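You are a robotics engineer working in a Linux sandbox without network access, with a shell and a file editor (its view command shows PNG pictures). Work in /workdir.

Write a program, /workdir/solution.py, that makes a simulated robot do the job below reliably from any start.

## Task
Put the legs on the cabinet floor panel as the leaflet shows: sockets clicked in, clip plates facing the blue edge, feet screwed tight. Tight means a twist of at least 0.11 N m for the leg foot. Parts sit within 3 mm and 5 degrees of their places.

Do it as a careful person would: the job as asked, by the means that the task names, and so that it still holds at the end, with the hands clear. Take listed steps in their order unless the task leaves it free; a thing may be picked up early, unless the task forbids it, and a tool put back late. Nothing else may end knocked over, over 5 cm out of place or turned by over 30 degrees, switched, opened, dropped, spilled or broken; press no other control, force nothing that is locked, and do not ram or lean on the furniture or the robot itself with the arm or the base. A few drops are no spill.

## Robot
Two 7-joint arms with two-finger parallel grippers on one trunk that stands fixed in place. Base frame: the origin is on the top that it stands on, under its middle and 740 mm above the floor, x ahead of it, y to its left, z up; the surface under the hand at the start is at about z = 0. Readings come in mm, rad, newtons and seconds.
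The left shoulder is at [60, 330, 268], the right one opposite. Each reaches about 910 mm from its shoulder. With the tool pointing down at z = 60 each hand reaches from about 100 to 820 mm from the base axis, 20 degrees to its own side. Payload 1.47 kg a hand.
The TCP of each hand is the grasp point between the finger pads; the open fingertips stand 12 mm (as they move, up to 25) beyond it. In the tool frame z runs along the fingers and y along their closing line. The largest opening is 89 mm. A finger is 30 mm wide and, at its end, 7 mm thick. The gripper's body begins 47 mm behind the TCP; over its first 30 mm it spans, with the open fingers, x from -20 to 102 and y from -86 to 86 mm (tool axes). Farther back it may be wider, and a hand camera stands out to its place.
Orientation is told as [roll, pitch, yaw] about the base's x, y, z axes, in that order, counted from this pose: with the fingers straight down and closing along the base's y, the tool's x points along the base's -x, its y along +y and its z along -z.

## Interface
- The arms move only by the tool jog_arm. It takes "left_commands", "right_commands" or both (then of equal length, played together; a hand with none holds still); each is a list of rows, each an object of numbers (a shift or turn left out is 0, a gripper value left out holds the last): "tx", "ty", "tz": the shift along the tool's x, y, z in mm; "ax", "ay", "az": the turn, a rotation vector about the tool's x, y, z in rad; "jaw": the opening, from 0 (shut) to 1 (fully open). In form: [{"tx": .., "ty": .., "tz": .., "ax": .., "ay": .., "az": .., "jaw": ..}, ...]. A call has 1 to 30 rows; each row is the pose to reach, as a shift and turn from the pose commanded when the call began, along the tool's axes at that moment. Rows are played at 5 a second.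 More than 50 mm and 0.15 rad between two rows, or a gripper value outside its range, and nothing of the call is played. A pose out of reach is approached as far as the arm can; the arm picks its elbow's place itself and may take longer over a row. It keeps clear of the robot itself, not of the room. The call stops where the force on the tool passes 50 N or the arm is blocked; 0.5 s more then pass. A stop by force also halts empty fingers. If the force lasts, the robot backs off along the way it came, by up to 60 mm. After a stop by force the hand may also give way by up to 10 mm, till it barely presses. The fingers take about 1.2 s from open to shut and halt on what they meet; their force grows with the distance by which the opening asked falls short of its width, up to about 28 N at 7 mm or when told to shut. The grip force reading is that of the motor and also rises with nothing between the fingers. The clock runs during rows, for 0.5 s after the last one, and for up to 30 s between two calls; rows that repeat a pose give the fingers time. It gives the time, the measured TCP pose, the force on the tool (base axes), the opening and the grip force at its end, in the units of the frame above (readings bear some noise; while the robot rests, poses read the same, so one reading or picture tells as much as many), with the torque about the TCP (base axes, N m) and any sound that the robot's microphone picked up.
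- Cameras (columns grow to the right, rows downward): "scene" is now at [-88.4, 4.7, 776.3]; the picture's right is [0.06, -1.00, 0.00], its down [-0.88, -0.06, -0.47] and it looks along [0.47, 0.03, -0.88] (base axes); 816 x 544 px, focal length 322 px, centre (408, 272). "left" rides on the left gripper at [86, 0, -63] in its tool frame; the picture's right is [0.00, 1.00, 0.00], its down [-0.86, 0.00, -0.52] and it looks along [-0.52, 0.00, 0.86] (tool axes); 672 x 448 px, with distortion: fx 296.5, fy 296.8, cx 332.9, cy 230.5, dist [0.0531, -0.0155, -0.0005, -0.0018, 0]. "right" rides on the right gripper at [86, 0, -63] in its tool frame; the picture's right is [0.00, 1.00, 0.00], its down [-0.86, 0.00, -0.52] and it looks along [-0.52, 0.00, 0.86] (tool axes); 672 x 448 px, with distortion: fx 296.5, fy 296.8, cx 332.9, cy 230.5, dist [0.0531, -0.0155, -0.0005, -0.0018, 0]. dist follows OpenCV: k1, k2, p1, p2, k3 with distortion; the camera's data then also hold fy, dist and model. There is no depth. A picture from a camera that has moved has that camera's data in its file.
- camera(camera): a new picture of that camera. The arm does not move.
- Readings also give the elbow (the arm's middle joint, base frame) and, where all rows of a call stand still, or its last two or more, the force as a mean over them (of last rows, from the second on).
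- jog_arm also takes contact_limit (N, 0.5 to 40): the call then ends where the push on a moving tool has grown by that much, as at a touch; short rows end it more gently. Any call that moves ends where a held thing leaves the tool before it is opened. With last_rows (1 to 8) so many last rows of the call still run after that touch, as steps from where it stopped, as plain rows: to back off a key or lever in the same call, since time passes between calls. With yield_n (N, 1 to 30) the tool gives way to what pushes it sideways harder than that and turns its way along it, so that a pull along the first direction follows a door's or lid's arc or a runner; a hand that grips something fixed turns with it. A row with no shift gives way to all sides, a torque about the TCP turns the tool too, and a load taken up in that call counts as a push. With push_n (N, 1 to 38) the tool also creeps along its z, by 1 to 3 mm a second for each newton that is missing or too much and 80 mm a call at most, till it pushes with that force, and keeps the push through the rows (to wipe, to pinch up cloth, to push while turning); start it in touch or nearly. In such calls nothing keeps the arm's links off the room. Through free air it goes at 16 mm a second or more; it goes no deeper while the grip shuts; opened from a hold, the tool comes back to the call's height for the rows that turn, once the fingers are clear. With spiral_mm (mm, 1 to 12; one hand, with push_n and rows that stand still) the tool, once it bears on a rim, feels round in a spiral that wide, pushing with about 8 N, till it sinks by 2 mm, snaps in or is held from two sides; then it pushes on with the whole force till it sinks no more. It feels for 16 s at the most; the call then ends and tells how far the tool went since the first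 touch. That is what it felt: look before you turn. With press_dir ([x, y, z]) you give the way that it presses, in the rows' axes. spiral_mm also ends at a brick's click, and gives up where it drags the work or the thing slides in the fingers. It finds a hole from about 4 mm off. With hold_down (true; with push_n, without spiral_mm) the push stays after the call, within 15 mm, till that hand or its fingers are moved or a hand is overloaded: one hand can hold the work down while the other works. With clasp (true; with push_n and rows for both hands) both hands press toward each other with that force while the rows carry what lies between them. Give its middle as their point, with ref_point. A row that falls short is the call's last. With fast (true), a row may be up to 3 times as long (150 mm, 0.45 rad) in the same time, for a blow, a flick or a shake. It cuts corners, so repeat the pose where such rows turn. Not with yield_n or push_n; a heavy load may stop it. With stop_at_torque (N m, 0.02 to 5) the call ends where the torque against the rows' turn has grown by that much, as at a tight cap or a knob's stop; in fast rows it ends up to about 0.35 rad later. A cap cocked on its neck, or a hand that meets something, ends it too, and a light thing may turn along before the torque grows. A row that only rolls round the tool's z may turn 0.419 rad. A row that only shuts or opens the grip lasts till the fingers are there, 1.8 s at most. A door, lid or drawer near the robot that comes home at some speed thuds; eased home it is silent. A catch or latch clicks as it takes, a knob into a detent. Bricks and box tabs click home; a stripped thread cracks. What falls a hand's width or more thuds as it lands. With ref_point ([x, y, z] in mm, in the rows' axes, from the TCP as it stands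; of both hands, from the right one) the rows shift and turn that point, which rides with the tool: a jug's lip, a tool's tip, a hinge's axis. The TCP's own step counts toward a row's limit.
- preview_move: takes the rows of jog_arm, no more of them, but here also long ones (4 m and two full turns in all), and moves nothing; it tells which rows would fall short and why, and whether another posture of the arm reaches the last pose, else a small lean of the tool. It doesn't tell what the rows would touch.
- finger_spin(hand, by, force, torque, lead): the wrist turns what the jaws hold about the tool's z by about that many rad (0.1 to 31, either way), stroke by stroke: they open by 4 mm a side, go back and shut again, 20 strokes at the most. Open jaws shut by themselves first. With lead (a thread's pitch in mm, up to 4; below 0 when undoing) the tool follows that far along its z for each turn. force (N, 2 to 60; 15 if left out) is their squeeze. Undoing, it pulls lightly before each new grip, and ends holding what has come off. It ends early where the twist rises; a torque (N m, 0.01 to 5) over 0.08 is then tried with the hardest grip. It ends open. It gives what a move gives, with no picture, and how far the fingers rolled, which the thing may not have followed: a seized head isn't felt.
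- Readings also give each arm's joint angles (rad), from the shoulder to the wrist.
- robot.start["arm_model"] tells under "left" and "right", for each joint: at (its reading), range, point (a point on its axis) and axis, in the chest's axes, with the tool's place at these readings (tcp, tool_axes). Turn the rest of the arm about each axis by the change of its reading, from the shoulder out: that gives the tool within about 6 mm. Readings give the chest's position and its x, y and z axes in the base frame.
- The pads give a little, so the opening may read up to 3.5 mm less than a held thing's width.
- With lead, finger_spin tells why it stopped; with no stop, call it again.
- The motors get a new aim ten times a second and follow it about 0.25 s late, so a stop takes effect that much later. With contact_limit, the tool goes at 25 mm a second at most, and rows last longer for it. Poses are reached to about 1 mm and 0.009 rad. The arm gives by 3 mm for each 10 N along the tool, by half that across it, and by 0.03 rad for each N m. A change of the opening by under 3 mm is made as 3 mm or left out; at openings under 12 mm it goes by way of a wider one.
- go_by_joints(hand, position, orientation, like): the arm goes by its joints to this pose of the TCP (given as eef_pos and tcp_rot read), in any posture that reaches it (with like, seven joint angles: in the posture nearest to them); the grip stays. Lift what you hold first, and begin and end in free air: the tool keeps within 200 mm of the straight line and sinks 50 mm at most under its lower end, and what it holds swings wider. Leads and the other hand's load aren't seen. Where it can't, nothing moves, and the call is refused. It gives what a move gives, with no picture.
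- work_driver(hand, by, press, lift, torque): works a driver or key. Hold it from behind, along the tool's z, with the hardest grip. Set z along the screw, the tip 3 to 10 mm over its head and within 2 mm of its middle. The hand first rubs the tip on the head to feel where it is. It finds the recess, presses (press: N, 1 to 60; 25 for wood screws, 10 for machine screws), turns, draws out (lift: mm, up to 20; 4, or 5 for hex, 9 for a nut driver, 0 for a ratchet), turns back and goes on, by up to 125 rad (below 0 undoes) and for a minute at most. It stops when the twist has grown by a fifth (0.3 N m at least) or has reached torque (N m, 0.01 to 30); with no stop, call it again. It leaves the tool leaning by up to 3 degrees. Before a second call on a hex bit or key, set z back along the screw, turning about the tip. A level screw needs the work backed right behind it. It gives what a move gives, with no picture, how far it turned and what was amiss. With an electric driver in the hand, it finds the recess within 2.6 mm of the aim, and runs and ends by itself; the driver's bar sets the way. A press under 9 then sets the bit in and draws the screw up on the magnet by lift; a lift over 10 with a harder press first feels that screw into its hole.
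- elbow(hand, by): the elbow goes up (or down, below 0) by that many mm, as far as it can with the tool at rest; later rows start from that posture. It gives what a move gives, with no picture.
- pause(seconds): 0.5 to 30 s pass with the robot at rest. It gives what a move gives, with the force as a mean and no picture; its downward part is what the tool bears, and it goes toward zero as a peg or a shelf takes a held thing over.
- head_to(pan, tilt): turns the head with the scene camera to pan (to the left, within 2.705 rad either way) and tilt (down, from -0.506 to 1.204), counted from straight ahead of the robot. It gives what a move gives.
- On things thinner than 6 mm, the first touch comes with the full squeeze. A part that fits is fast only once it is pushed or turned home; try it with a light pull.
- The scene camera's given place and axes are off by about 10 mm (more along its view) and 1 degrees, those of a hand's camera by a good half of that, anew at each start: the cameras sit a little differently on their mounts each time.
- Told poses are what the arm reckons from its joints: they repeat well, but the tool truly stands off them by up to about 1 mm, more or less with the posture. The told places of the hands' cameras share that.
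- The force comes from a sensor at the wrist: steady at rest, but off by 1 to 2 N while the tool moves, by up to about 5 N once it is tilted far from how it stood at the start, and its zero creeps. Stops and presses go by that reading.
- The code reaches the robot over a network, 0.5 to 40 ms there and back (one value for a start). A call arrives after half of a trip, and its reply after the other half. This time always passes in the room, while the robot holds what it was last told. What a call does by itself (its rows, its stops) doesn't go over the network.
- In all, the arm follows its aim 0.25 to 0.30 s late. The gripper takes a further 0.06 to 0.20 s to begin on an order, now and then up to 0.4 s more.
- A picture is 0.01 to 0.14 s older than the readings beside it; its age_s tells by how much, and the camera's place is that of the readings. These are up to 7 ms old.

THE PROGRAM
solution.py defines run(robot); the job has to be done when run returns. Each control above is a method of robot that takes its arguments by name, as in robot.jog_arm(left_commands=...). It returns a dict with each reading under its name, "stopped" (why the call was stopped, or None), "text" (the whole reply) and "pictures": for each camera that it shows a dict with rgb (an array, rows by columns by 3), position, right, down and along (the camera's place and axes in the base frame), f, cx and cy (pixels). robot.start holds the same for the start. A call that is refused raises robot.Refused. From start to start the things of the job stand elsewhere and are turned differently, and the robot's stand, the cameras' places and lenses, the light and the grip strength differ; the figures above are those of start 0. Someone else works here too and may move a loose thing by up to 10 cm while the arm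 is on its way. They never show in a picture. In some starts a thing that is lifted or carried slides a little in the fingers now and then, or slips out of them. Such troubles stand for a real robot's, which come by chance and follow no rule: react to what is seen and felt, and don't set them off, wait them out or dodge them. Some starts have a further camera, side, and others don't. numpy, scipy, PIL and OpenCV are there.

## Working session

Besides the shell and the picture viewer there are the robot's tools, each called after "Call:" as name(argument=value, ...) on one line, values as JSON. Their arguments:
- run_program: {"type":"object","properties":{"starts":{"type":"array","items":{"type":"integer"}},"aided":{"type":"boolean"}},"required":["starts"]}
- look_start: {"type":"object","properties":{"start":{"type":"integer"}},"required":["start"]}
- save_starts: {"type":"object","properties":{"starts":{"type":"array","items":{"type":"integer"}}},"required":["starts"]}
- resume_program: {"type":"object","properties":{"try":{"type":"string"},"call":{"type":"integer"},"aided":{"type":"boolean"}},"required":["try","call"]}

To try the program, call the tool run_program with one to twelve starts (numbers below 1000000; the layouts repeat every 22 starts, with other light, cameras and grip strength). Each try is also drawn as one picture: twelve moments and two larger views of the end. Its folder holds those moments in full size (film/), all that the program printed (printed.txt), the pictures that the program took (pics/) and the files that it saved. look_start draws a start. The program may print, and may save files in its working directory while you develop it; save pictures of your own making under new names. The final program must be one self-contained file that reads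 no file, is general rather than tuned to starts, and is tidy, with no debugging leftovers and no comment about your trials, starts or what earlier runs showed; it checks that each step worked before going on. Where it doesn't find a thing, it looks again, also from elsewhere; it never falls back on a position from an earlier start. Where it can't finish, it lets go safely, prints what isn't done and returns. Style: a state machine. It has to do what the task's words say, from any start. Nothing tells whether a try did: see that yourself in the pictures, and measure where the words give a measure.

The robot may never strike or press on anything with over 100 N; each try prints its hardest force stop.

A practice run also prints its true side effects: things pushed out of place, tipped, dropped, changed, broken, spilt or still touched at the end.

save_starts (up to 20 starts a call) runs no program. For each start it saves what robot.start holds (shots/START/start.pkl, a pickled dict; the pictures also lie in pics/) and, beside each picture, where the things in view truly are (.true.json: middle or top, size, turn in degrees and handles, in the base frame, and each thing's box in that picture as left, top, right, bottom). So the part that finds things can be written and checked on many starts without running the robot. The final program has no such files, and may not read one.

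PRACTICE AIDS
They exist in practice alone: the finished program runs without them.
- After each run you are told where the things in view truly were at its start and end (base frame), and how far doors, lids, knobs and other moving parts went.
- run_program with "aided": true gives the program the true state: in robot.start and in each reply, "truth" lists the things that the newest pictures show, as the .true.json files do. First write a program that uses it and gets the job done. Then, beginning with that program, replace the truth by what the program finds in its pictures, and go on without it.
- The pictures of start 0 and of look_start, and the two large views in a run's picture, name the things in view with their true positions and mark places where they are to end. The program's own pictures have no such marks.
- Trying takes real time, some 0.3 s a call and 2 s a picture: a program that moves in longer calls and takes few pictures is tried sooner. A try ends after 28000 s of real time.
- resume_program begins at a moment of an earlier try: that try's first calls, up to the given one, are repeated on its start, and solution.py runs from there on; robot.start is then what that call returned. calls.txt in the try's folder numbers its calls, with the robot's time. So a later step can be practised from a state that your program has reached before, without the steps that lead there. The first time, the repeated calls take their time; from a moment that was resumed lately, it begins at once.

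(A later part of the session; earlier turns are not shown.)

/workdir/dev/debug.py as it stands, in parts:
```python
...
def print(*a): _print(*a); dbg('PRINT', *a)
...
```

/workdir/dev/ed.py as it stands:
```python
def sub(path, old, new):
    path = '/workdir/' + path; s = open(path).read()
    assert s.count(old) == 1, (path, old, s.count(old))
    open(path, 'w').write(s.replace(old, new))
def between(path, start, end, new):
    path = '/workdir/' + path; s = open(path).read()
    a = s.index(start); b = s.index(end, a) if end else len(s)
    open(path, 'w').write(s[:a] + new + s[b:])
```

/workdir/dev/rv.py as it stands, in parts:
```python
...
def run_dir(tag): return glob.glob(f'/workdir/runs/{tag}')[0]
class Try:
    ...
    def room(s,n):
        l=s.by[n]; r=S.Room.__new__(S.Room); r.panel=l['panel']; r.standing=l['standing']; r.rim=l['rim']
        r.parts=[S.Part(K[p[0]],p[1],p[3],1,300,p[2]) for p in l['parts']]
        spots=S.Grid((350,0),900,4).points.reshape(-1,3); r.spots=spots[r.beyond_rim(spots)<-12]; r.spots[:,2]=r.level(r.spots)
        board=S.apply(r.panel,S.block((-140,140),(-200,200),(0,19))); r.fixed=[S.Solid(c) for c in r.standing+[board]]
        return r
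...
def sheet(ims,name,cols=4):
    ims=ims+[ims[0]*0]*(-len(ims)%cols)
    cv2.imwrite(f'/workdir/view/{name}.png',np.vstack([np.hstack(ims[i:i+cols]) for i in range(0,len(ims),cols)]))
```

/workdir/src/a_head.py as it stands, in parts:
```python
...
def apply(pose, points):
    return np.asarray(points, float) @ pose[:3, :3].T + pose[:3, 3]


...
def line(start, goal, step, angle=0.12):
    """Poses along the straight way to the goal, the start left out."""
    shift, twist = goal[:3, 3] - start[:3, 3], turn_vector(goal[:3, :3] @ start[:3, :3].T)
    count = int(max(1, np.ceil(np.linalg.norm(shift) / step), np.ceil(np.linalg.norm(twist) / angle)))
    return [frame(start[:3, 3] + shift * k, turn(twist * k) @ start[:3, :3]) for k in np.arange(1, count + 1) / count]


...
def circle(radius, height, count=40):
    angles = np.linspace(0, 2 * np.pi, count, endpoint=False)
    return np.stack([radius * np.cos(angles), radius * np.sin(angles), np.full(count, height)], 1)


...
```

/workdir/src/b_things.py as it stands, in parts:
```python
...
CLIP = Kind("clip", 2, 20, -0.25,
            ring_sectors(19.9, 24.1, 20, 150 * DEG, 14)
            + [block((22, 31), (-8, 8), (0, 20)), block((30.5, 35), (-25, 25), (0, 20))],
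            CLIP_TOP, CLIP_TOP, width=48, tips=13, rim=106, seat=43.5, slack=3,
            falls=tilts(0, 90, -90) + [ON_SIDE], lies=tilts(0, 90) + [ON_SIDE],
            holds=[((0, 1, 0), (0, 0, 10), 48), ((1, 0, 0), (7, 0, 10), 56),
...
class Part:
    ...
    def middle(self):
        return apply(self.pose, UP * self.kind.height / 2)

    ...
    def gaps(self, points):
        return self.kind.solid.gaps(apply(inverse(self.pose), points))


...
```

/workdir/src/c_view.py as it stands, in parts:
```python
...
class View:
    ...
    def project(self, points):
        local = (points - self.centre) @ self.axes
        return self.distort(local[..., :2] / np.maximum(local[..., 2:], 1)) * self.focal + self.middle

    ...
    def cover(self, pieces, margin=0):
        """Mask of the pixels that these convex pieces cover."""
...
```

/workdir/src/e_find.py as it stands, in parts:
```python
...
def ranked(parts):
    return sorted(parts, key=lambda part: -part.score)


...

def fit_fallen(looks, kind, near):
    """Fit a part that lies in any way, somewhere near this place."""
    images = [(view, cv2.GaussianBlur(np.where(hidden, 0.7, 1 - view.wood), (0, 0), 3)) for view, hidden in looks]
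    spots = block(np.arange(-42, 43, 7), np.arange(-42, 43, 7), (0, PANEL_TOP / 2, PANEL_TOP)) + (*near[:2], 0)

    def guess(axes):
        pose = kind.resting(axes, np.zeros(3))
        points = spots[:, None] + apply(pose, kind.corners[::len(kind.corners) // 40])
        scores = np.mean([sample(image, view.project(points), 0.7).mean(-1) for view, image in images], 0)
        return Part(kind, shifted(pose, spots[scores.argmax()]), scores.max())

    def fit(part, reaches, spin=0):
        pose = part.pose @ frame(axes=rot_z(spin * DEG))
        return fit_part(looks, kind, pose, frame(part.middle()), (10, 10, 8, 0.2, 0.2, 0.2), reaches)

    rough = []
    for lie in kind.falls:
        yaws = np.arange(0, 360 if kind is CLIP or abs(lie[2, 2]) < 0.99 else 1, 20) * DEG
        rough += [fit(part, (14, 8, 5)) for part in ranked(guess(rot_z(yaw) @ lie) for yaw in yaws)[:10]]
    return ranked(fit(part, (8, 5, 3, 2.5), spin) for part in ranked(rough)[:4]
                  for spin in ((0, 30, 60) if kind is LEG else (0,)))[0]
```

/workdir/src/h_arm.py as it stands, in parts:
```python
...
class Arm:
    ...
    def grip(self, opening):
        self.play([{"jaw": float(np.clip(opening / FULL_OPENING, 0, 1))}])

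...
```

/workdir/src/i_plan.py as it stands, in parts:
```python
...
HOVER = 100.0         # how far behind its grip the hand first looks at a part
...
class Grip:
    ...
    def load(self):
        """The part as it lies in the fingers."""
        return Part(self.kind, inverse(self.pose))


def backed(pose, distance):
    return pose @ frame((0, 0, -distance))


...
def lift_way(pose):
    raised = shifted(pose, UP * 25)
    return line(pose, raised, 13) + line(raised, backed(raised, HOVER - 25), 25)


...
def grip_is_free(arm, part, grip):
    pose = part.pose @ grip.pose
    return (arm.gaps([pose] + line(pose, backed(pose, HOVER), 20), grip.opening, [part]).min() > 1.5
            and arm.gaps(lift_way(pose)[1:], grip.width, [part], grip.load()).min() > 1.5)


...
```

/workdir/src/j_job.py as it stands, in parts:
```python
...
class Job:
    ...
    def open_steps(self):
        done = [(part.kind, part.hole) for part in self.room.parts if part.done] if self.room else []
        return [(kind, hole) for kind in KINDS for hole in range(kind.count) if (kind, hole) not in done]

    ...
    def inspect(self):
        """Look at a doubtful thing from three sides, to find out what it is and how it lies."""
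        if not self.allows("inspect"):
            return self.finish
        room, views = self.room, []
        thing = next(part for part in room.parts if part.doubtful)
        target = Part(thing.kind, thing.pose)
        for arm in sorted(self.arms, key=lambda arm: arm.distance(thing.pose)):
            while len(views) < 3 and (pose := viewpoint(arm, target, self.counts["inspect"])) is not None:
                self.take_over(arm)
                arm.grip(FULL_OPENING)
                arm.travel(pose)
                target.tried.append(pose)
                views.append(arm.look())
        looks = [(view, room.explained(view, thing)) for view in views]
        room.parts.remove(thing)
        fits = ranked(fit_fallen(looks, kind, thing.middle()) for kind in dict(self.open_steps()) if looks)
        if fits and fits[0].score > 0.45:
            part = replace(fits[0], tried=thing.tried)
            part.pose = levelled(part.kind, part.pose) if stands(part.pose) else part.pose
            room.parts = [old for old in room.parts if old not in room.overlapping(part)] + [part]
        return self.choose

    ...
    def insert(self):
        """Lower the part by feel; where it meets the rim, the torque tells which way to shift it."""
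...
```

```bash
cd /workdir/dev; cat debug.py; echo ------; cat rv.py; echo ------; cat t57.py; echo ------; cat t58.py; echo -----; cat x41.py; ls ../runs | tail -20
```

```text
# ---- dev only
import pickle, time, traceback
LOG = []
TRUTH = {}
def _r(a, n=1): return np.round(np.asarray(a, float), n).tolist()
def _p(pose): return f"{_r(pose[:3,3])} {_r(turn_vector(pose[:3,:3])/DEG)}"
def _held(pose): 
    R = pose[:3,:3]; return f"{_r(pose[:3,3],2)} ax{_r(R[:2,2]/DEG)} yaw{np.arctan2(R[1,0],R[0,0])/DEG:.1f}"
_print = print
_file = open('debug.txt', 'w')
def dbg(*a): _print(*a, file=_file, flush=True)
def print(*a): _print(*a); dbg('PRINT', *a)
def _wrap(cls, name, after=None, before=None):
    f = getattr(cls, name)
    def g(self, *a, **k):
        if before: before(self, *a, **k)
        r = f(self, *a, **k)
        if after: after(self, r, *a, **k)
        return r
    g.__name__ = name
    setattr(cls, name, g)
_n = [0]
_real_call = Arm.call
def _call(self, control, **k):
    _n[0] += 1
    self.readings['heard'] = None
    try: return _real_call(self, control, **k)
    finally:
        r = self.readings
        opts = {a: b for a, b in k.items() if not a.endswith('commands') and a not in ('hand', 'position', 'orientation', 'like', 'ref_point', 'press_dir')}
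        rows = k.get(self.hand + '_commands')
        dbg(f"   {_n[0]} t{r['t']:.0f} {self.hand[0]} {control[:3]}{len(rows) if rows else ''} {' '.join(f'{a[:4]}{b}' for a, b in opts.items())} {_s(self.read('eef_pos'))} {_s(self.read('tcp_rot')/DEG)} F{_s(self.wrench()[:3])} T{_s(self.wrench()[3:],2)} op{self.opening()}", (r.get('stopped') or '')[:110], r.get('heard') or '')
def _s(a, n=1): return '[' + ' '.join(f'{x:.{n}f}' for x in a) + ']'
Arm.call = _call
def _look(self, v):
    _n[0] += 1
    LOG.append(dict(n=_n[0], hand=self.hand, tool=v.tool, opening=v.opening, mount=self.eye.mount.copy(), gain=self.eye.gain.copy(), state=CUR[0],
                    load=self.load and (self.load.kind.name, self.load.pose.copy()), panel=self.room and self.room.panel,
                    parts=self.room and [(p.kind.name, p.pose.copy(), p.hole, p.score) for p in self.room.parts], standing=self.room and self.room.standing, rim=self.room and self.room.rim))
    dbg(f"   {_n[0]} look")
_wrap(Arm, 'look', _look)
CUR = ['']
def _state(name):
    def before(self):
        CUR[0] = name
        dbg(f"== {name} cpu{time.process_time():.0f}", *( (self.arm.hand, self.part.kind.name, _r(self.part.pose[:3,3]), 'hole', self.hole, f'lean {self.grip.lean/DEG:.0f} room {self.grip.room:.0f} op {self.grip.opening}') if name == 'pick' else ()))
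        if name == 'choose': dbg('  loose', [(p.kind.name[0], *_r(p.pose[:2,3], 0), round(float(p.score), 1), *(['?'] * bool(p.doubtful)), *([f't{tilt_of(p.pose)/DEG:.0f}'] * (not stands(p.pose)))) for p in self.room.loose()])
    _wrap(Job, name, before=before)
for _name in 'survey calibrate_closely choose search inspect pick put_down aim insert click screw let_go check recover finish start_thread trim regrip'.split(): _state(_name)
_ml = Job.measure_load
def _measure_load(self, view):
    before = self.arm.load.pose.copy(); _ml(self, view)
    dbg(f"  load {self.arm.load.kind.name} s{self.arm.load.score:.2f} in tool {_held(self.arm.load.pose)} moved {_p(inverse(before) @ self.arm.load.pose)}")
Job.measure_load = _measure_load
_wrap(Job, 'measure_fitted', lambda self, r, view, motion, part: dbg(f"  fitted {part.kind.name} {part.hole} s{r.score:.2f} off {_p(inverse(motion @ part.pose) @ r.pose)}"))
_rp = refit_panel
def refit_panel(view, panel, near, hidden):
    r = _rp(view, panel, near, hidden); dbg('  panel', _r(apply(r @ inverse(panel), near) - near, 2), round(wrap(yaw_of(r) - yaw_of(panel)) / DEG, 2)); return r
_run = run
def run(robot):
    try: _run(robot)
    except Exception: print(traceback.format_exc())
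    finally: pickle.dump(LOG, open('views.pkl', 'wb'))
------
"""Rebuild the views of a try from views.pkl and pics/."""
from sv import *
K={k.name:k for k in S.KINDS}
def run_dir(tag): return glob.glob(f'/workdir/runs/{tag}')[0]
class Try:
    def __init__(s,tag):
        s.d=run_dir(tag); s.log=pickle.load(open(s.d+'/views.pkl','rb'))
        fs=[f for f in sorted(glob.glob(s.d+'/pics/*.png'),key=lambda f:int(f.split('/')[-1].split('_')[0])) if '/000_' not in f and 'scene' not in f]
        assert len(fs)==len(s.log),(len(fs),len(s.log))
        for f,l in zip(fs,s.log): l['file']=f
        s.by={l['n']:l for l in s.log}
    def view(s,n,final=False):
        l=s.by[n]; m=[x for x in s.log if x['hand']==l['hand']][-1] if final else l
        v=S.View(data.loadpic(l['file']),S.Eye(m['mount'].copy(),m['gain'].copy()),l['tool'],l['opening']); v.l=l; return v
    def room(s,n):
        l=s.by[n]; r=S.Room.__new__(S.Room); r.panel=l['panel']; r.standing=l['standing']; r.rim=l['rim']
        r.parts=[S.Part(K[p[0]],p[1],p[3],1,300,p[2]) for p in l['parts']]
        spots=S.Grid((350,0),900,4).points.reshape(-1,3); r.spots=spots[r.beyond_rim(spots)<-12]; r.spots[:,2]=r.level(r.spots)
        board=S.apply(r.panel,S.block((-140,140),(-200,200),(0,19))); r.fixed=[S.Solid(c) for c in r.standing+[board]]
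        return r
def draw(v,kind,pose,hid,w=110,size=440,gamma=.6):
    pts,px,n,sh=S.outline(v,kind.pieces,pose,hid); c=v.project(S.apply(pose,[0,0,kind.height/2])).astype(int); x0,y0=np.clip(c-w,0,np.array([672,448])-2*w)
    im=cv2.resize((255*(v.rgb[y0:y0+2*w,x0:x0+2*w,::-1]/255.)**gamma).astype(np.uint8),(size,size),interpolation=cv2.INTER_CUBIC); s=size/2/w
    for p in px: cv2.circle(im,tuple((((p-[x0,y0]+.5)*s-.5)*16).astype(int).tolist()),14,(0,255,0),-1,cv2.LINE_AA,4)
    return im
def label(im,t):
    cv2.putText(im,t,(4,16),0,.5,(0,0,0),3); cv2.putText(im,t,(4,16),0,.5,(255,255,255),1); return im
def sheet(ims,name,cols=4):
    ims=ims+[ims[0]*0]*(-len(ims)%cols)
    cv2.imwrite(f'/workdir/view/{name}.png',np.vstack([np.hstack(ims[i:i+cols]) for i in range(0,len(ims),cols)]))
------
from rv import *
from t14 import Fake
from collections import Counter
def job_at(T,n):
    room=T.room(n); J=S.Job(Fake()); J.room=room
    for p in room.parts: p.done=p.hole is not None
    for a in J.arms: a.room=room
    return J
def reasons(J,part):
    G=S.grips_around(part); print('grips',len(G))
    for arm in J.arms:
        c=Counter()
        for g in G:
            g=S.replace(g,opening=g.width+7); pose=part.pose@g.pose
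            if arm.hand_gaps([pose],g.opening,[part])[0]<=1.5: c['hand']+=1
            elif S.posture(arm.hand,pose) is None: c['ik']+=1
            elif arm.gaps([pose]+S.line(pose,S.backed(pose,S.HOVER),20),g.opening,[part]).min()<=1.5: c['approach']+=1
            elif not S.grip_is_free(arm,part,g): c['lift']+=1
            elif not S.grip_is_reached(arm,part,g): c['route']+=1
            else: c['ok']+=1
        print(arm.hand,dict(c),'best hand gap',max(arm.hand_gaps([part.pose@g.pose for g in G],g.width+7,[part]).max() for g in G[:1]).round(1))
if __name__=='__main__':
    for tag in sys.argv[1:]:
        T=Try(tag); J=job_at(T,T.log[-1]['n'])
        for p in J.room.loose():
            if not S.stands(p.pose): print(tag,p.kind.name,p.middle().round()); reasons(J,p)
------
from t57 import *
T=Try(sys.argv[1]); L=[l for l in T.log if l['state']=='inspect']; c=np.array(eval(sys.argv[2]),float); ims=[]
for i in range(0,len(L),3):
    ls=L[i:i+3]; room=T.room(ls[0]['n']); near=[p for p in room.loose() if S.flat_distance(p.middle(),c)<50]
    if not near: continue
    th=near[0]; th.doubtful=True; V=[T.view(l['n']) for l in ls]; looks=[(v,room.explained(v,th)) for v in V]
    F=[S.fit_fallen(looks,k,th.middle()) for k in S.KINDS]; f=S.ranked(F)[0]
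    print([l['n'] for l in ls],th.middle().round(),[round(float(x.score),2) for x in F],f.middle().round(1),round(S.tilt_of(f.pose)/S.DEG),f.shown)
    for v,h in looks: ims.append(label(draw(v,f.kind,f.pose,h,w=130,size=300),f'{v.l["n"]}'))
    if len(ims)>=12: break
sheet(ims,'a',6)
-----

_rng = [None]; _plan = {}; _carries = Counter()
_fly = Arm.fly
def fly(self, pose):
    if self.load and CUR[0] == 'aim':
        if _rng[0] is None:
            _rng[0] = np.random.default_rng(int(abs(self.robot.start['left_eef_pos'][0] * 10) + self.room.panel[0, 3] * 1000))
            for kind in KINDS: _plan[kind] = _rng[0].integers(kind.count)
        kind = self.load.kind
        if _plan[kind] == len([p for p in self.room.parts if p.kind is kind and p.done]):
            _plan[kind] = -1
            a, b = self.read('joint angles'), posture(self.hand, pose)
            mid = tool_pose(self.hand, a + (b - a) * min(1, _rng[0].uniform(0.3, 1.2)))
            _fly(self, mid if posture(self.hand, mid) is not None else pose)
            dbg('PRINT injected drop', kind.name, _r(self.pose()[:3, 3]))
            d = _rng[0].uniform(-8, 8, 3) * (1, 1, 0)
            self.play([dict(row(d * k), jaw=(self.width + 14) / 89) for k in (1, 2, 3)])
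            self.play([row((0, 0, 0))] * 3)
            self.grip(0)
    _fly(self, pose)
Arm.fly = fly
026_start104
026_start105
026_start106
026_start11
027_start0
027_start1
027_start2
027_start4
027_start5
027_start6
027_start7
027_start8
028_start10
028_start11
028_start12
028_start14
028_start15
028_start7
028_start8
028_start9
```

```bash
cd /workdir; cp -r src src_v28; python3 - <<'E'
import sys; sys.path.insert(0,'dev')
from ed import *
sub('src/i_plan.py','''    pose = part.pose @ grip.pose
    return (arm.gaps([pose] + line(pose, backed(pose, HOVER), 20), grip.opening, [part]).min() > 1.5
            and arm.gaps(lift_way(pose)[1:], grip.width, [part], grip.load()).min() > 1.5)
''','''    """Whether there is room for the grip and the lift; the load may brush what it already lies against."""
    pose, corners = part.pose @ grip.pose, apply(part.pose, part.kind.corners)
    if arm.gaps([pose] + line(pose, backed(pose, HOVER), 20), grip.opening, [part]).min() < 1.5:
        return False
    touching = [other for other in arm.room.parts if other.gaps(corners).min() < 3]
    return arm.gaps(lift_way(pose)[1:], grip.width, touching, grip.load()).min() > 1.5
''')
E
cd dev; python3 t57.py 028_start10 028_start15; cat sv.py; cat t14.py | head -60
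```

```text
028_start10 socket [298. 323.  28.]
grips 168
left {'hand': 53, 'ik': 48, 'ok': 63, 'lift': 4} best hand gap 17.5
right {'hand': 53, 'ik': 55, 'ok': 55, 'approach': 5} best hand gap 17.5
import sys,glob,types,time,numpy as np,cv2,pickle
sys.path.insert(0,'/workdir/dev')
import data
np.set_printoptions(suppress=True,linewidth=200,precision=2)
S=types.ModuleType('S'); sys.modules['S']=S
exec(compile(''.join(open(f).read() for f in sorted(glob.glob('/workdir/src/*.py'))),'solution.py','exec'),S.__dict__)
def tool(st,h): return S.frame(st[h+'_eef_pos'],S.Rotation.from_euler('xyz',st[h+'_tcp_rot']).as_matrix()@S.TOOL_DOWN)
def views(L,eyes):
    out=[]
    for l in L:
        h=l['hand']; v=S.View(l['pic'],eyes[h],tool(l['st'],h),l['st'][h+'_opening']); v.tag=l['tag']; v.hand=h; v.file=l['file']; out.append(v)
    return out
def truth_pose(t):
    yaw=(t['yaw']-(90 if t['kind']=='clip' else 0))*S.DEG; K={k.name:k for k in S.KINDS}[t['kind']]
    return S.frame((t['centre'][0],t['centre'][1],t['foot_top_z'][0]),S.rot_z(yaw))@S.frame((-7.5 if t['kind']=='clip' else 0,0,0))
from sv import *
C=pickle.load(open('cal.pkl','rb')); R=data.survey_runs(); K={k.name:k for k in S.KINDS}
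try: W=pickle.load(open('world.pkl','rb'))
except Exception:
    W=[]
    for d in R:
        L,T=data.load(d,['top0','top35','top-35','park']); eyes={h:S.Eye(*C[d]['eyes'][h]) for h in S.HANDS}; V=views(L,eyes); P=C[d]['panel']
        W.append((P,S.find_leaflet(V,P),S.find_table(V,P),T))
    pickle.dump(W,open('world.pkl','wb'))
class Fake:
    class Refused(Exception): pass
    def __init__(s):
        s.start={'stopped':None}; s.p={}; s.rows=0; s.flies=0
        for h in S.HANDS: s.start[h+'_contact_force']=s.start[h+'_ft_torque']=[0,0,0]
        for h in S.HANDS: s.set(h,S.parking(h)); s.start[h+'_opening']=89.
    def set(s,h,p):
        s.p[h]=p; q=S.posture(h,p); q=s.start[h+'_joint angles'] if q is None else q
        s.start.update({h+'_eef_pos':p[:3,3],h+'_tcp_rot':S.Rotation.from_matrix(p[:3,:3]@S.TOOL_DOWN).as_euler('xyz'),h+'_joint angles':q})
    def jog_arm(s,**k):
        h=[h for h in S.HANDS if h+'_commands' in k][0]; p0=s.p[h]; last=np.zeros(6); assert len(k[h+'_commands'])<=30
        for r in k[h+'_commands']:
            v=np.array([r.get(n,0) for n in('tx','ty','tz','ax','ay','az')]); assert np.linalg.norm((v-last)[:3])<=50 and np.linalg.norm((v-last)[3:])<=.15,(v,last); last=v
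            s.set(h,p0@S.frame(v[:3],S.turn(v[3:]))); s.rows+=1
            if 'jaw' in r: s.start[h+'_opening']=r['jaw']*89
        return s.start
    def go_by_joints(s,hand,position,orientation,like): s.set(hand,S.tool_pose(hand,np.array(like))); s.flies+=1; return s.start
def sim(k,verbose=False):
    P,lf,tb,T=W[k]; room=S.Room(P,lf,tb); room.parts=[S.Part(K[t['kind']],truth_pose(t)) for t in T if t['kind']!='leaflet']
    rb=Fake(); J=S.Job(rb); J.room=room
    for a in J.arms: a.room=room
    out=[]; t0=time.time()
    for it in range(30):
        st=J.choose()
        if st.__name__!='pick': out.append(st.__name__); break
        arm,part,g=J.arm,J.part,J.grip; tag=f"{arm.hand[0]}{part.kind.name[0].upper()}"
        try:
            arm.grip(g.opening); pose=part.pose@g.pose; arm.travel(S.backed(pose,S.HOVER)); arm.move(pose); arm.grip(g.width); room.parts.remove(part); arm.load=S.Part(part.kind,S.inverse(g.pose)); arm.width=g.width; arm.go(S.lift_way(pose))
            if J.hole is None:
                rest=S.best_rest(arm,J.arms,J.openings); arm.travel(S.lift_way(rest@g.pose)[-1]); arm.load=None; room.parts.append(S.Part(part.kind,rest)); tag+=f"~{g.lean/S.DEG:.0f}w{g.width:.0f}"
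            else:
                a=S.best_turn(arm,arm.load,J.hole); seat=S.seat_pose(room,part.kind,J.hole)@S.frame(axes=S.rot_z(a)); arm.travel(S.shifted(seat,S.UP*(part.kind.rim-part.kind.seat+S.HOVER_AT_PLACE))@g.pose)
                home=seat@g.pose; arm.load=None; room.parts.append(S.Part(part.kind,seat,hole=J.hole,done=True)); arm.move(home); arm.grip(g.width+10); arm.move(S.shifted(home,S.UP*90))
                if part.kind is S.CLIP: tag+='['+''.join(a_.hand[0] if S.turning_grip(a_,seat@S.frame(axes=S.rot_z(t*S.DEG)),seat) is not None else '-' for t in (-15,15) for a_ in J.arms)+']'
                if part.kind is S.FOOT:
                    ax=seat[:3,3]; f,l=S.stroke_range(arm,lambda an,r: S.frame(ax+S.UP*r,S.rot_z(an))@S.frame(-ax)@home,65,J.hole); tag+=f'<{(f-l)/S.DEG:.0f}>'
                tag+=str(J.hole)+(f'/{g.lean/S.DEG:.0f}' if g.lean else '')
            if g.room<12: tag+=f"({g.room-(g.opening-g.width)/2:.0f}/{g.opening-g.width:.0f})"
        except S.Setback as e: out.append(tag+str(part.pose[:2,3].round())+str(e)); break
        out.append(tag)
    print(k,' '.join(out),f'rows {rb.rows} fl {rb.flies} {time.time()-t0:.0f}s',[(p.kind.name,p.pose[:2,3].round().tolist()) for p in room.loose() if p.kind is J.open_steps()[0][0]] if J.open_steps() else '',flush=True)
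    return J
if __name__=='__main__':
    for k in [int(a) for a in sys.argv[1:]] or range(22): sim(k)
```

```bash
cd /workdir/dev; time python3 t58.py 028_start15 531,167,19
```

```text
[288, 293, 297] [531. 166.  18.] [0.2, 0.43, 0.17, 0.13] [538.9 158.8  18.6] 91 1.0
[382, 387, 392] [530. 167.  18.] [0.17, 0.22, 0.18, 0.13] [559.3 129.6  19.4] 89 1.0
[419, 425, 429] [530. 167.  18.] [0.21, 0.22, 0.17, 0.12] [558.5 129.4  22.5] 82 1.0
[455, 460, 465] [530. 166.  18.] [0.2, 0.23, 0.16, 0.16] [541.9 118.8  23. ] 90 1.0
real	0m27.089s
user	0m27.437s
sys	0m0.071s
```

View /workdir/view/a.png

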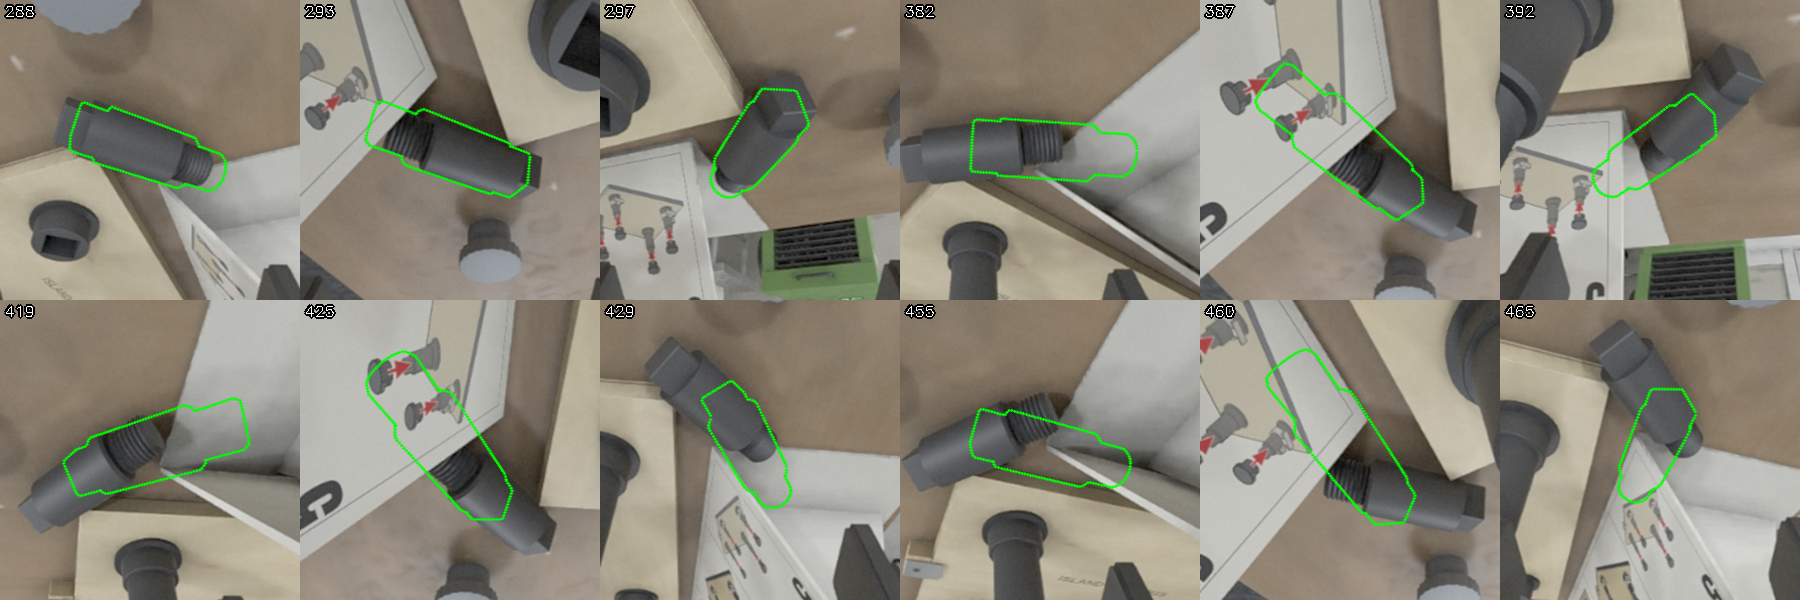

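```bash
cd /workdir/dev; cat t53.py; cat t51.py | head -50
```

```text
from rv import *
NM={'cabinet leg':S.LEG,'leg socket':S.SOCKET,'leg foot':S.FOOT,'toe kick clip':S.CLIP}
ims=[]
for d in sorted(glob.glob('/workdir/runs/027_*')):
    tag=d.split('/')[-1]; T=Try(tag); tr,st=pickle.load(open(d+'/truths.pkl','rb'))
    ns=[l['n'] for l in T.log if l['state']=='sweep']; room=T.room(ns[0])
    for n in ns:
        v=T.view(n); old=list(room.parts); room.take_in(v,room.hidden(v)); room.parts=[p for p in room.parts if p in old]
    room.parts=[p for p in room.parts if not any(S.flat_distance(p.middle(),t['centre'])<20 for t in st)]
    for i,t in enumerate(st):
        V=[T.view(l['n']) for l in T.log if l['state']==f'close{i}']
        if not V: continue
        c=np.array(t['centre']); dummy=S.Part(S.LEG,S.frame(c))
        looks=[(v,room.hidden(v,dummy)|v.cover([p for q in room.loose() for p in q.pieces()],3)) for v in V]
        lk2=[(v,h|room.hidden(v)) for v,h in looks]
        lump=c+np.random.default_rng(i).uniform(-18,18,3); t0=time.time()
        F=[S.fit_fallen(looks,k,lump) for k in S.KINDS]; f=S.ranked(F)[0]; mid=S.apply(f.pose,(7.5 if f.kind is S.CLIP else 0,0,f.kind.height/2))
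        print(tag[9:],i,NM[t['name']].name,'tilt',t['tilt'],f'lump {S.flat_distance(lump,c):.0f} ->',f.kind.name,f'tilt {S.tilt_of(f.pose)/S.DEG:.0f} err',(mid-c).round(1),[round(float(x.score),2) for x in F],f'{time.time()-t0:.0f}s',flush=True)
        for v,h in looks: ims.append(label(draw(v,f.kind,f.pose,h,w=100,size=170),f'{tag[9:]}.{i}'))
sheet(ims,'a',9)
from rv import *
NM={'cabinet leg':S.LEG,'leg socket':S.SOCKET,'leg foot':S.FOOT,'toe kick clip':S.CLIP}
def hid(room,v):
    return room.hidden(v)|v.cover([p for q in room.loose() for p in q.pieces()],4)
for d in sorted(glob.glob('/workdir/runs/027_*')):
    tag=d.split('/')[-1]; T=Try(tag); tr,st=pickle.load(open(d+'/truths.pkl','rb'))
    ns=[l['n'] for l in T.log if l['state']=='sweep']; room=T.room(ns[0]); V=[T.view(n) for n in ns]; old=list(room.parts)
    for v in V: room.take_in(v,room.hidden(v))
    new=[p for p in room.parts if p not in old]; room.parts=[p for p in room.parts if p in old]
    t0=time.time(); L=S.find_lumps([(v,hid(room,v)) for v in V],room.spots)
    print(tag,f'{time.time()-t0:.1f}s new',[(p.kind.name,p.pose[:2,3].round().tolist(),round(p.score,2)) for p in new])
    used=set()
    for t in st:
        ds=[S.flat_distance(l,t['centre']) for l in L]; i=int(np.argmin(ds)) if ds else None
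        print('   ',t['name'],t['centre'],t['tilt'],'lump at',ds and round(ds[i])); 
        if ds and ds[i]<40: used.add(i)
    print('    other lumps',[L[i].round().tolist() for i in range(len(L)) if i not in used])
```

```bash
cd /workdir; python3 - <<'E'
import sys; sys.path.insert(0,'dev')
from ed import *
sub('src/e_find.py','''def fit_fallen(looks, kind, near):
    """Fit a part that lies in any way, somewhere near this place."""
    images = [(view, cv2.GaussianBlur(np.where(hidden, 0.7, 1 - view.wood), (0, 0), 3)) for view, hidden in looks]
''','''def fit_fallen(looks, kind, near, backdrop):
    """Fit a part that lies in any way, somewhere near this place; the backdrop is not wood, but no part either."""
    images = [(view, np.where(hidden, 0.7, 1 - view.wood - 0.6 * view.light * view.cover(backdrop, 6)))
              for view, hidden in looks]
    images = [(view, cv2.GaussianBlur(image, (0, 0), 3)) for view, image in images]
''')
sub('src/j_job.py','''fits = ranked(fit_fallen(looks, kind, thing.middle()) for kind in dict(self.open_steps()) if looks)''',
'''fits = ranked(fit_fallen(looks, kind, thing.middle(), room.standing) for kind in dict(self.open_steps()) if looks)''')
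sub('dev/t58.py','S.fit_fallen(looks,k,th.middle())','S.fit_fallen(looks,k,th.middle(),room.standing)')
sub('dev/t53.py','S.fit_fallen(looks,k,lump)','S.fit_fallen(looks,k,lump,room.standing)')
E
cd dev; (python3 t58.py 028_start12 475,121,30; python3 t58.py 026_start102 453,-22,39;  python3 t58.py 028_start15 531,167,19) & python3 t53.py > a.txt; wait; cat a.txt
```

```text
[281, 286, 290] [466. 123.  52.] [0.83, 0.2, 0.25, 0.28] [474.9 120.9  29.7] 57 1.0
[288, 293, 297] [531. 166.  18.] [0.23, 0.76, 0.15, 0.17] [531.4 166.   18.6] 90 1.0
[382, 387, 392] [530. 167.  18.] [0.23, 0.73, 0.15, 0.19] [531.7 165.9  18.8] 90 1.0
[419, 425, 429] [530. 167.  18.] [0.22, 0.77, 0.2, 0.17] [531.3 166.2  18.8] 90 1.0
[455, 460, 465] [530. 166.  18.] [0.26, 0.74, 0.19, 0.17] [531.5 165.8  18.5] 90 1.0
0 1 clip tilt 0 lump 16 -> clip tilt 1 err [ 0.1 -0.   0.3] [0.22, 0.1, 0.74, 0.18] 7s
0 2 foot tilt 75 lump 11 -> foot tilt 75 err [-0.  -0.9  0.7] [0.36, 0.2, 0.3, 0.82] 7s
1 0 leg tilt 88 lump 10 -> leg tilt 88 err [-0.7  0.8 -0.6] [0.27, 0.82, 0.25, 0.18] 6s
1 1 clip tilt 180 lump 16 -> clip tilt 1 err [-0.6 -0.7  0. ] [0.25, 0.16, 0.74, 0.36] 6s
1 2 socket tilt 0 lump 11 -> socket tilt 0 err [-1.   0.1 -0.4] [0.88, 0.16, 0.23, 0.57] 6s
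1 3 foot tilt 180 lump 18 -> foot tilt 180 err [-0.  -0.2  0.4] [0.56, 0.15, 0.25, 0.92] 5s
2 0 clip tilt 177 lump 10 -> foot tilt 24 err [ 34.4 -61.6 -18. ] [0.36, 0.2, 0.26, 0.46] 4s
2 1 leg tilt 90 lump 16 -> leg tilt 90 err [ 0.2 -0.3 -0. ] [0.25, 0.92, 0.2, 0.24] 5s
2 2 foot tilt 50 lump 11 -> foot tilt 50 err [ 0.2 -1.1 -0.3] [0.34, 0.15, 0.25, 0.89] 6s
2 3 socket tilt 180 lump 18 -> socket tilt 180 err [-0.  -1.6 -0.5] [0.91, 0.14, 0.23, 0.51] 6s
4 0 clip tilt 0 lump 10 -> clip tilt 1 err [0.1 0.7 0.1] [0.25, 0.08, 0.62, 0.19] 6s
4 1 leg tilt 90 lump 16 -> leg tilt 90 err [ 0.3 -0.1  0.2] [0.17, 0.86, 0.17, 0.13] 7s
4 2 foot tilt 156 lump 11 -> foot tilt 155 err [-0.5 -0.   1. ] [0.45, 0.22, 0.26, 0.77] 6s
5 0 leg tilt 90 lump 10 -> leg tilt 90 err [-0.3 -0.2 -0.2] [0.22, 0.73, 0.15, 0.18] 6s
5 1 foot tilt 75 lump 16 -> foot tilt 75 err [-0.5 -0.4  0.8] [0.32, 0.2, 0.23, 0.78] 6s
5 2 clip tilt 90 lump 11 -> clip tilt 90 err [-0.7  0.6 -0.9] [0.2, 0.18, 0.82, 0.19] 6s
7 0 clip tilt 180 lump 10 -> clip tilt 1 err [ 0.6 -0.2  0.2] [0.2, 0.22, 0.76, 0.24] 6s
7 1 foot tilt 180 lump 16 -> foot tilt 180 err [ 0.4 -0.7  0.1] [0.63, 0.2, 0.23, 0.98] 6sTraceback (most recent call last):
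  File "/workdir/dev/t58.py", line 11, in <module>
    sheet(ims,'a',6)
    ~~~~~^^^^^^^^^^^
  File "/workdir/dev/rv.py", line 29, in sheet
    ims=ims+[ims[0]*0]*(-len(ims)%cols)
             ~~~^^^
IndexError: list index out of range
```

```bash
cd /workdir/dev; cat > t59.py <<'E'
from rv import *
tag=sys.argv[1]; i=int(sys.argv[2]); d=run_dir(tag); T=Try(tag); tr,st=pickle.load(open(d+'/truths.pkl','rb')); t=st[i]; print(t)
ims=[]
for l in T.log:
    if l['state']==f'close{i}':
        v=T.view(l['n']); im=v.rgb[...,::-1].copy(); c=v.project(np.array(t['centre'])); cv2.circle(im,tuple(c.astype(int).tolist()),50,(0,255,0),1); ims.append(im)
sheet(ims,'a',3)
E
python3 t59.py 027_start2 0
```

```text
{'name': 'toe kick clip', 'centre': [346.0, -175.0, 31.0], 'size': [50.0, 55.0, 20.0], 'yaw': 64.0, 'tilt': 177, 'foot_top_z': [19.0, 43.0]}
```

View /workdir/view/a.png

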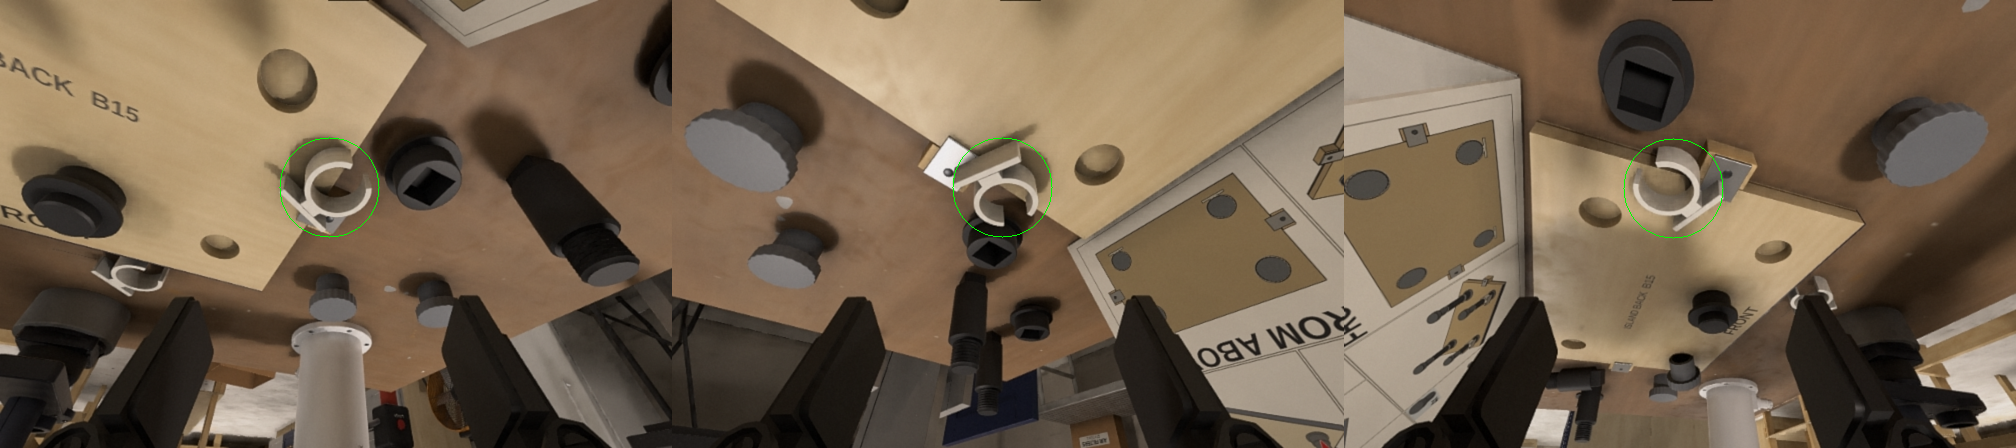

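```bash
cd /workdir; python3 - <<'E'
import sys; sys.path.insert(0,'dev')
from ed import *
sub('src/e_find.py','''    images = [(view, np.where(hidden, 0.7, 1 - view.wood - 0.6 * view.light * view.cover(backdrop, 6)))
              for view, hidden in looks]
''','''    discount = 0.15 if kind is CLIP else 0.6
    images = [(view, np.where(hidden, 0.7, 1 - view.wood - discount * view.light * view.cover(backdrop, 6)))
              for view, hidden in looks]
''')
E
cd dev; python3 t53.py > a.txt; grep clip a.txt; cd ..; grep -n "^==\|PRINT" runs/028_start9/debug.txt | awk '{printf "%s | ", substr($0,1,70)} END {print ""}' | fold -w 4000 | head -3
```

```text
0 1 clip tilt 0 lump 16 -> clip tilt 1 err [ 0.1 -0.   0.3] [0.22, 0.1, 0.74, 0.18] 6s
1 1 clip tilt 180 lump 16 -> clip tilt 1 err [-0.6 -0.7  0. ] [0.25, 0.16, 0.74, 0.36] 5s
2 0 clip tilt 177 lump 10 -> clip tilt 3 err [-0.4 -0.5  0.4] [0.36, 0.2, 0.66, 0.46] 5s
4 0 clip tilt 0 lump 10 -> clip tilt 1 err [0.1 0.7 0.1] [0.25, 0.08, 0.62, 0.19] 6s
5 2 clip tilt 90 lump 11 -> clip tilt 90 err [-0.7  0.6 -0.9] [0.2, 0.18, 0.82, 0.19] 5s
7 0 clip tilt 180 lump 10 -> clip tilt 1 err [ 0.6 -0.2  0.2] [0.2, 0.22, 0.76, 0.24] 6s
1:== survey cpu0 | 26:== calibrate_closely cpu9 | 45:== choose cpu23 | 47:== pick cpu23 right socket [407.0, 269.3, 0.0] hole 1 lean 0 room 1 | 56:== choose cpu24 | 58:== pick cpu25 right socket [453.1, -301.1, 0.0] hole 1 lean 0 room  | 73:== aim cpu26 | 80:== insert cpu26 | 91:== click cpu26 | 94:== let_go cpu26 | 99:== check cpu26 | 103:== choose cpu26 | 107:== pick cpu27 left socket [506.1, 493.0, 0.0] hole 0 lean 0 room 1 | 120:== aim cpu28 | 123:PRINT injected drop socket [280.1, 173.3, 202.7] | 127:PRINT Setback: the socket slipped out of the fingers | 128:== recover cpu28 | 131:== search cpu28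 | 154:== choose cpu34 | 156:== inspect cpu34 | 169:== choose cpu43 | 171:== pick cpu43 left socket [430.6, 292.7, -0.7] hole 0 lean 0 room  | 184:== aim cpu44 | 191:== insert cpu44 | 195:== click cpu44 | 198:== let_go cpu44 | 203:== check cpu44 | 207:== choose cpu44 | 209:== pick cpu45 left socket [504.2, 273.5, 0.0] hole 2 lean 0 room 9 | 223:== aim cpu47 | 231:== insert cpu49 | 238:== click cpu49 | 241:== let_go cpu49 | 246:== check cpu49 | 250:== choose cpu49 | 254:== pick cpu50 right socket [149.3, -482.5, 0.0] hole None lean 20  | 267:PRINT Setback: the socket slipped out of the fingers | 268:== recover cpu50 | 272:== search cpu50 | 296:== choose cpu57 | 298:== inspect cpu57 | 308:== choose cpu64 | 310:== pick cpu66 right socket [250.2, -443.3, 35.0] hole None lean 20 | 323:== put_down cpu66 | 334:== choose cpu68 | 336:== inspect cpu68 | 350:== choose cpu77 | 352:== pick cpu79 left socket [324.9, 10.3, 50.6] hole None lean 30 ro | 367:== put_down cpu80 | 378:== choose cpu81 | 380:== inspect cpu81 | 392:== choose cpu89 | 394:== pick cpu89 left socket [313.0, 13.6, 18.1] hole 3 lean 0 room 1 | 409:== aim cpu90 | 416:== insert cpu90 | 420:== click cpu90 | 423:== let_go cpu90 | 430:== check cpu90 | 434:== choose cpu90 | 436:== pick cpu91 left leg [251.8, 252.7, 0.0] hole 0 lean 0 room 17 o | 449:== aim cpu92 | 457:== insert cpu92 | 464:== let_go cpu92 | 469:== check cpu92 | 473:== choose cpu92 | 475:== pick cpu93 left leg [351.5, -202.9, 0.0] hole 2 lean 0 room 17  | 487:== aim cpu93 | 495:== insert cpu94 | 516:PRINT Setback: the leg did not go in | 517:== recover cpu94 | 519:== aim cpu94 | 525:== insert cpu94 | 547:PRINT Setback: the leg did not go in | 548:== recover cpu94 | 550:== aim cpu94 | 556:== insert cpu95 | 577:PRINT Setback: the leg did not go in | 578:== recover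 cpu95 | 580:== aim cpu95 | 581:== put_down cpu95 | 591:== choose cpu95 | 593:== pick cpu96 left leg [310.6, 20.4, 19.0] hole 2 lean 0 room 17 o | 605:== aim cpu96 | 613:== insert cpu97 | 619:== let_go cpu97 | 623:== check cpu97 | 627:== choose cpu97 | 631:== pick cpu98 right leg [366.0, -456.7, 0.0] hole 1 lean 0 room 17 | 646:== aim cpu98 | 649:PRINT injected drop leg [324.2, -212.1, 218.1] | 653:PRINT Setback: the leg slipped out of the fingers | 654:== recover cpu99 | 657:== search cpu99 | 680:== choose cpu104 | 682:== inspect cpu104 | 692:== choose cpu109 | 694:== pick cpu110 right leg [255.8, -343.5, 15.6] hole None lean 30 r | 700:== choose cpu111 | 701:PRINT Traceback (most recent call last): | 
```

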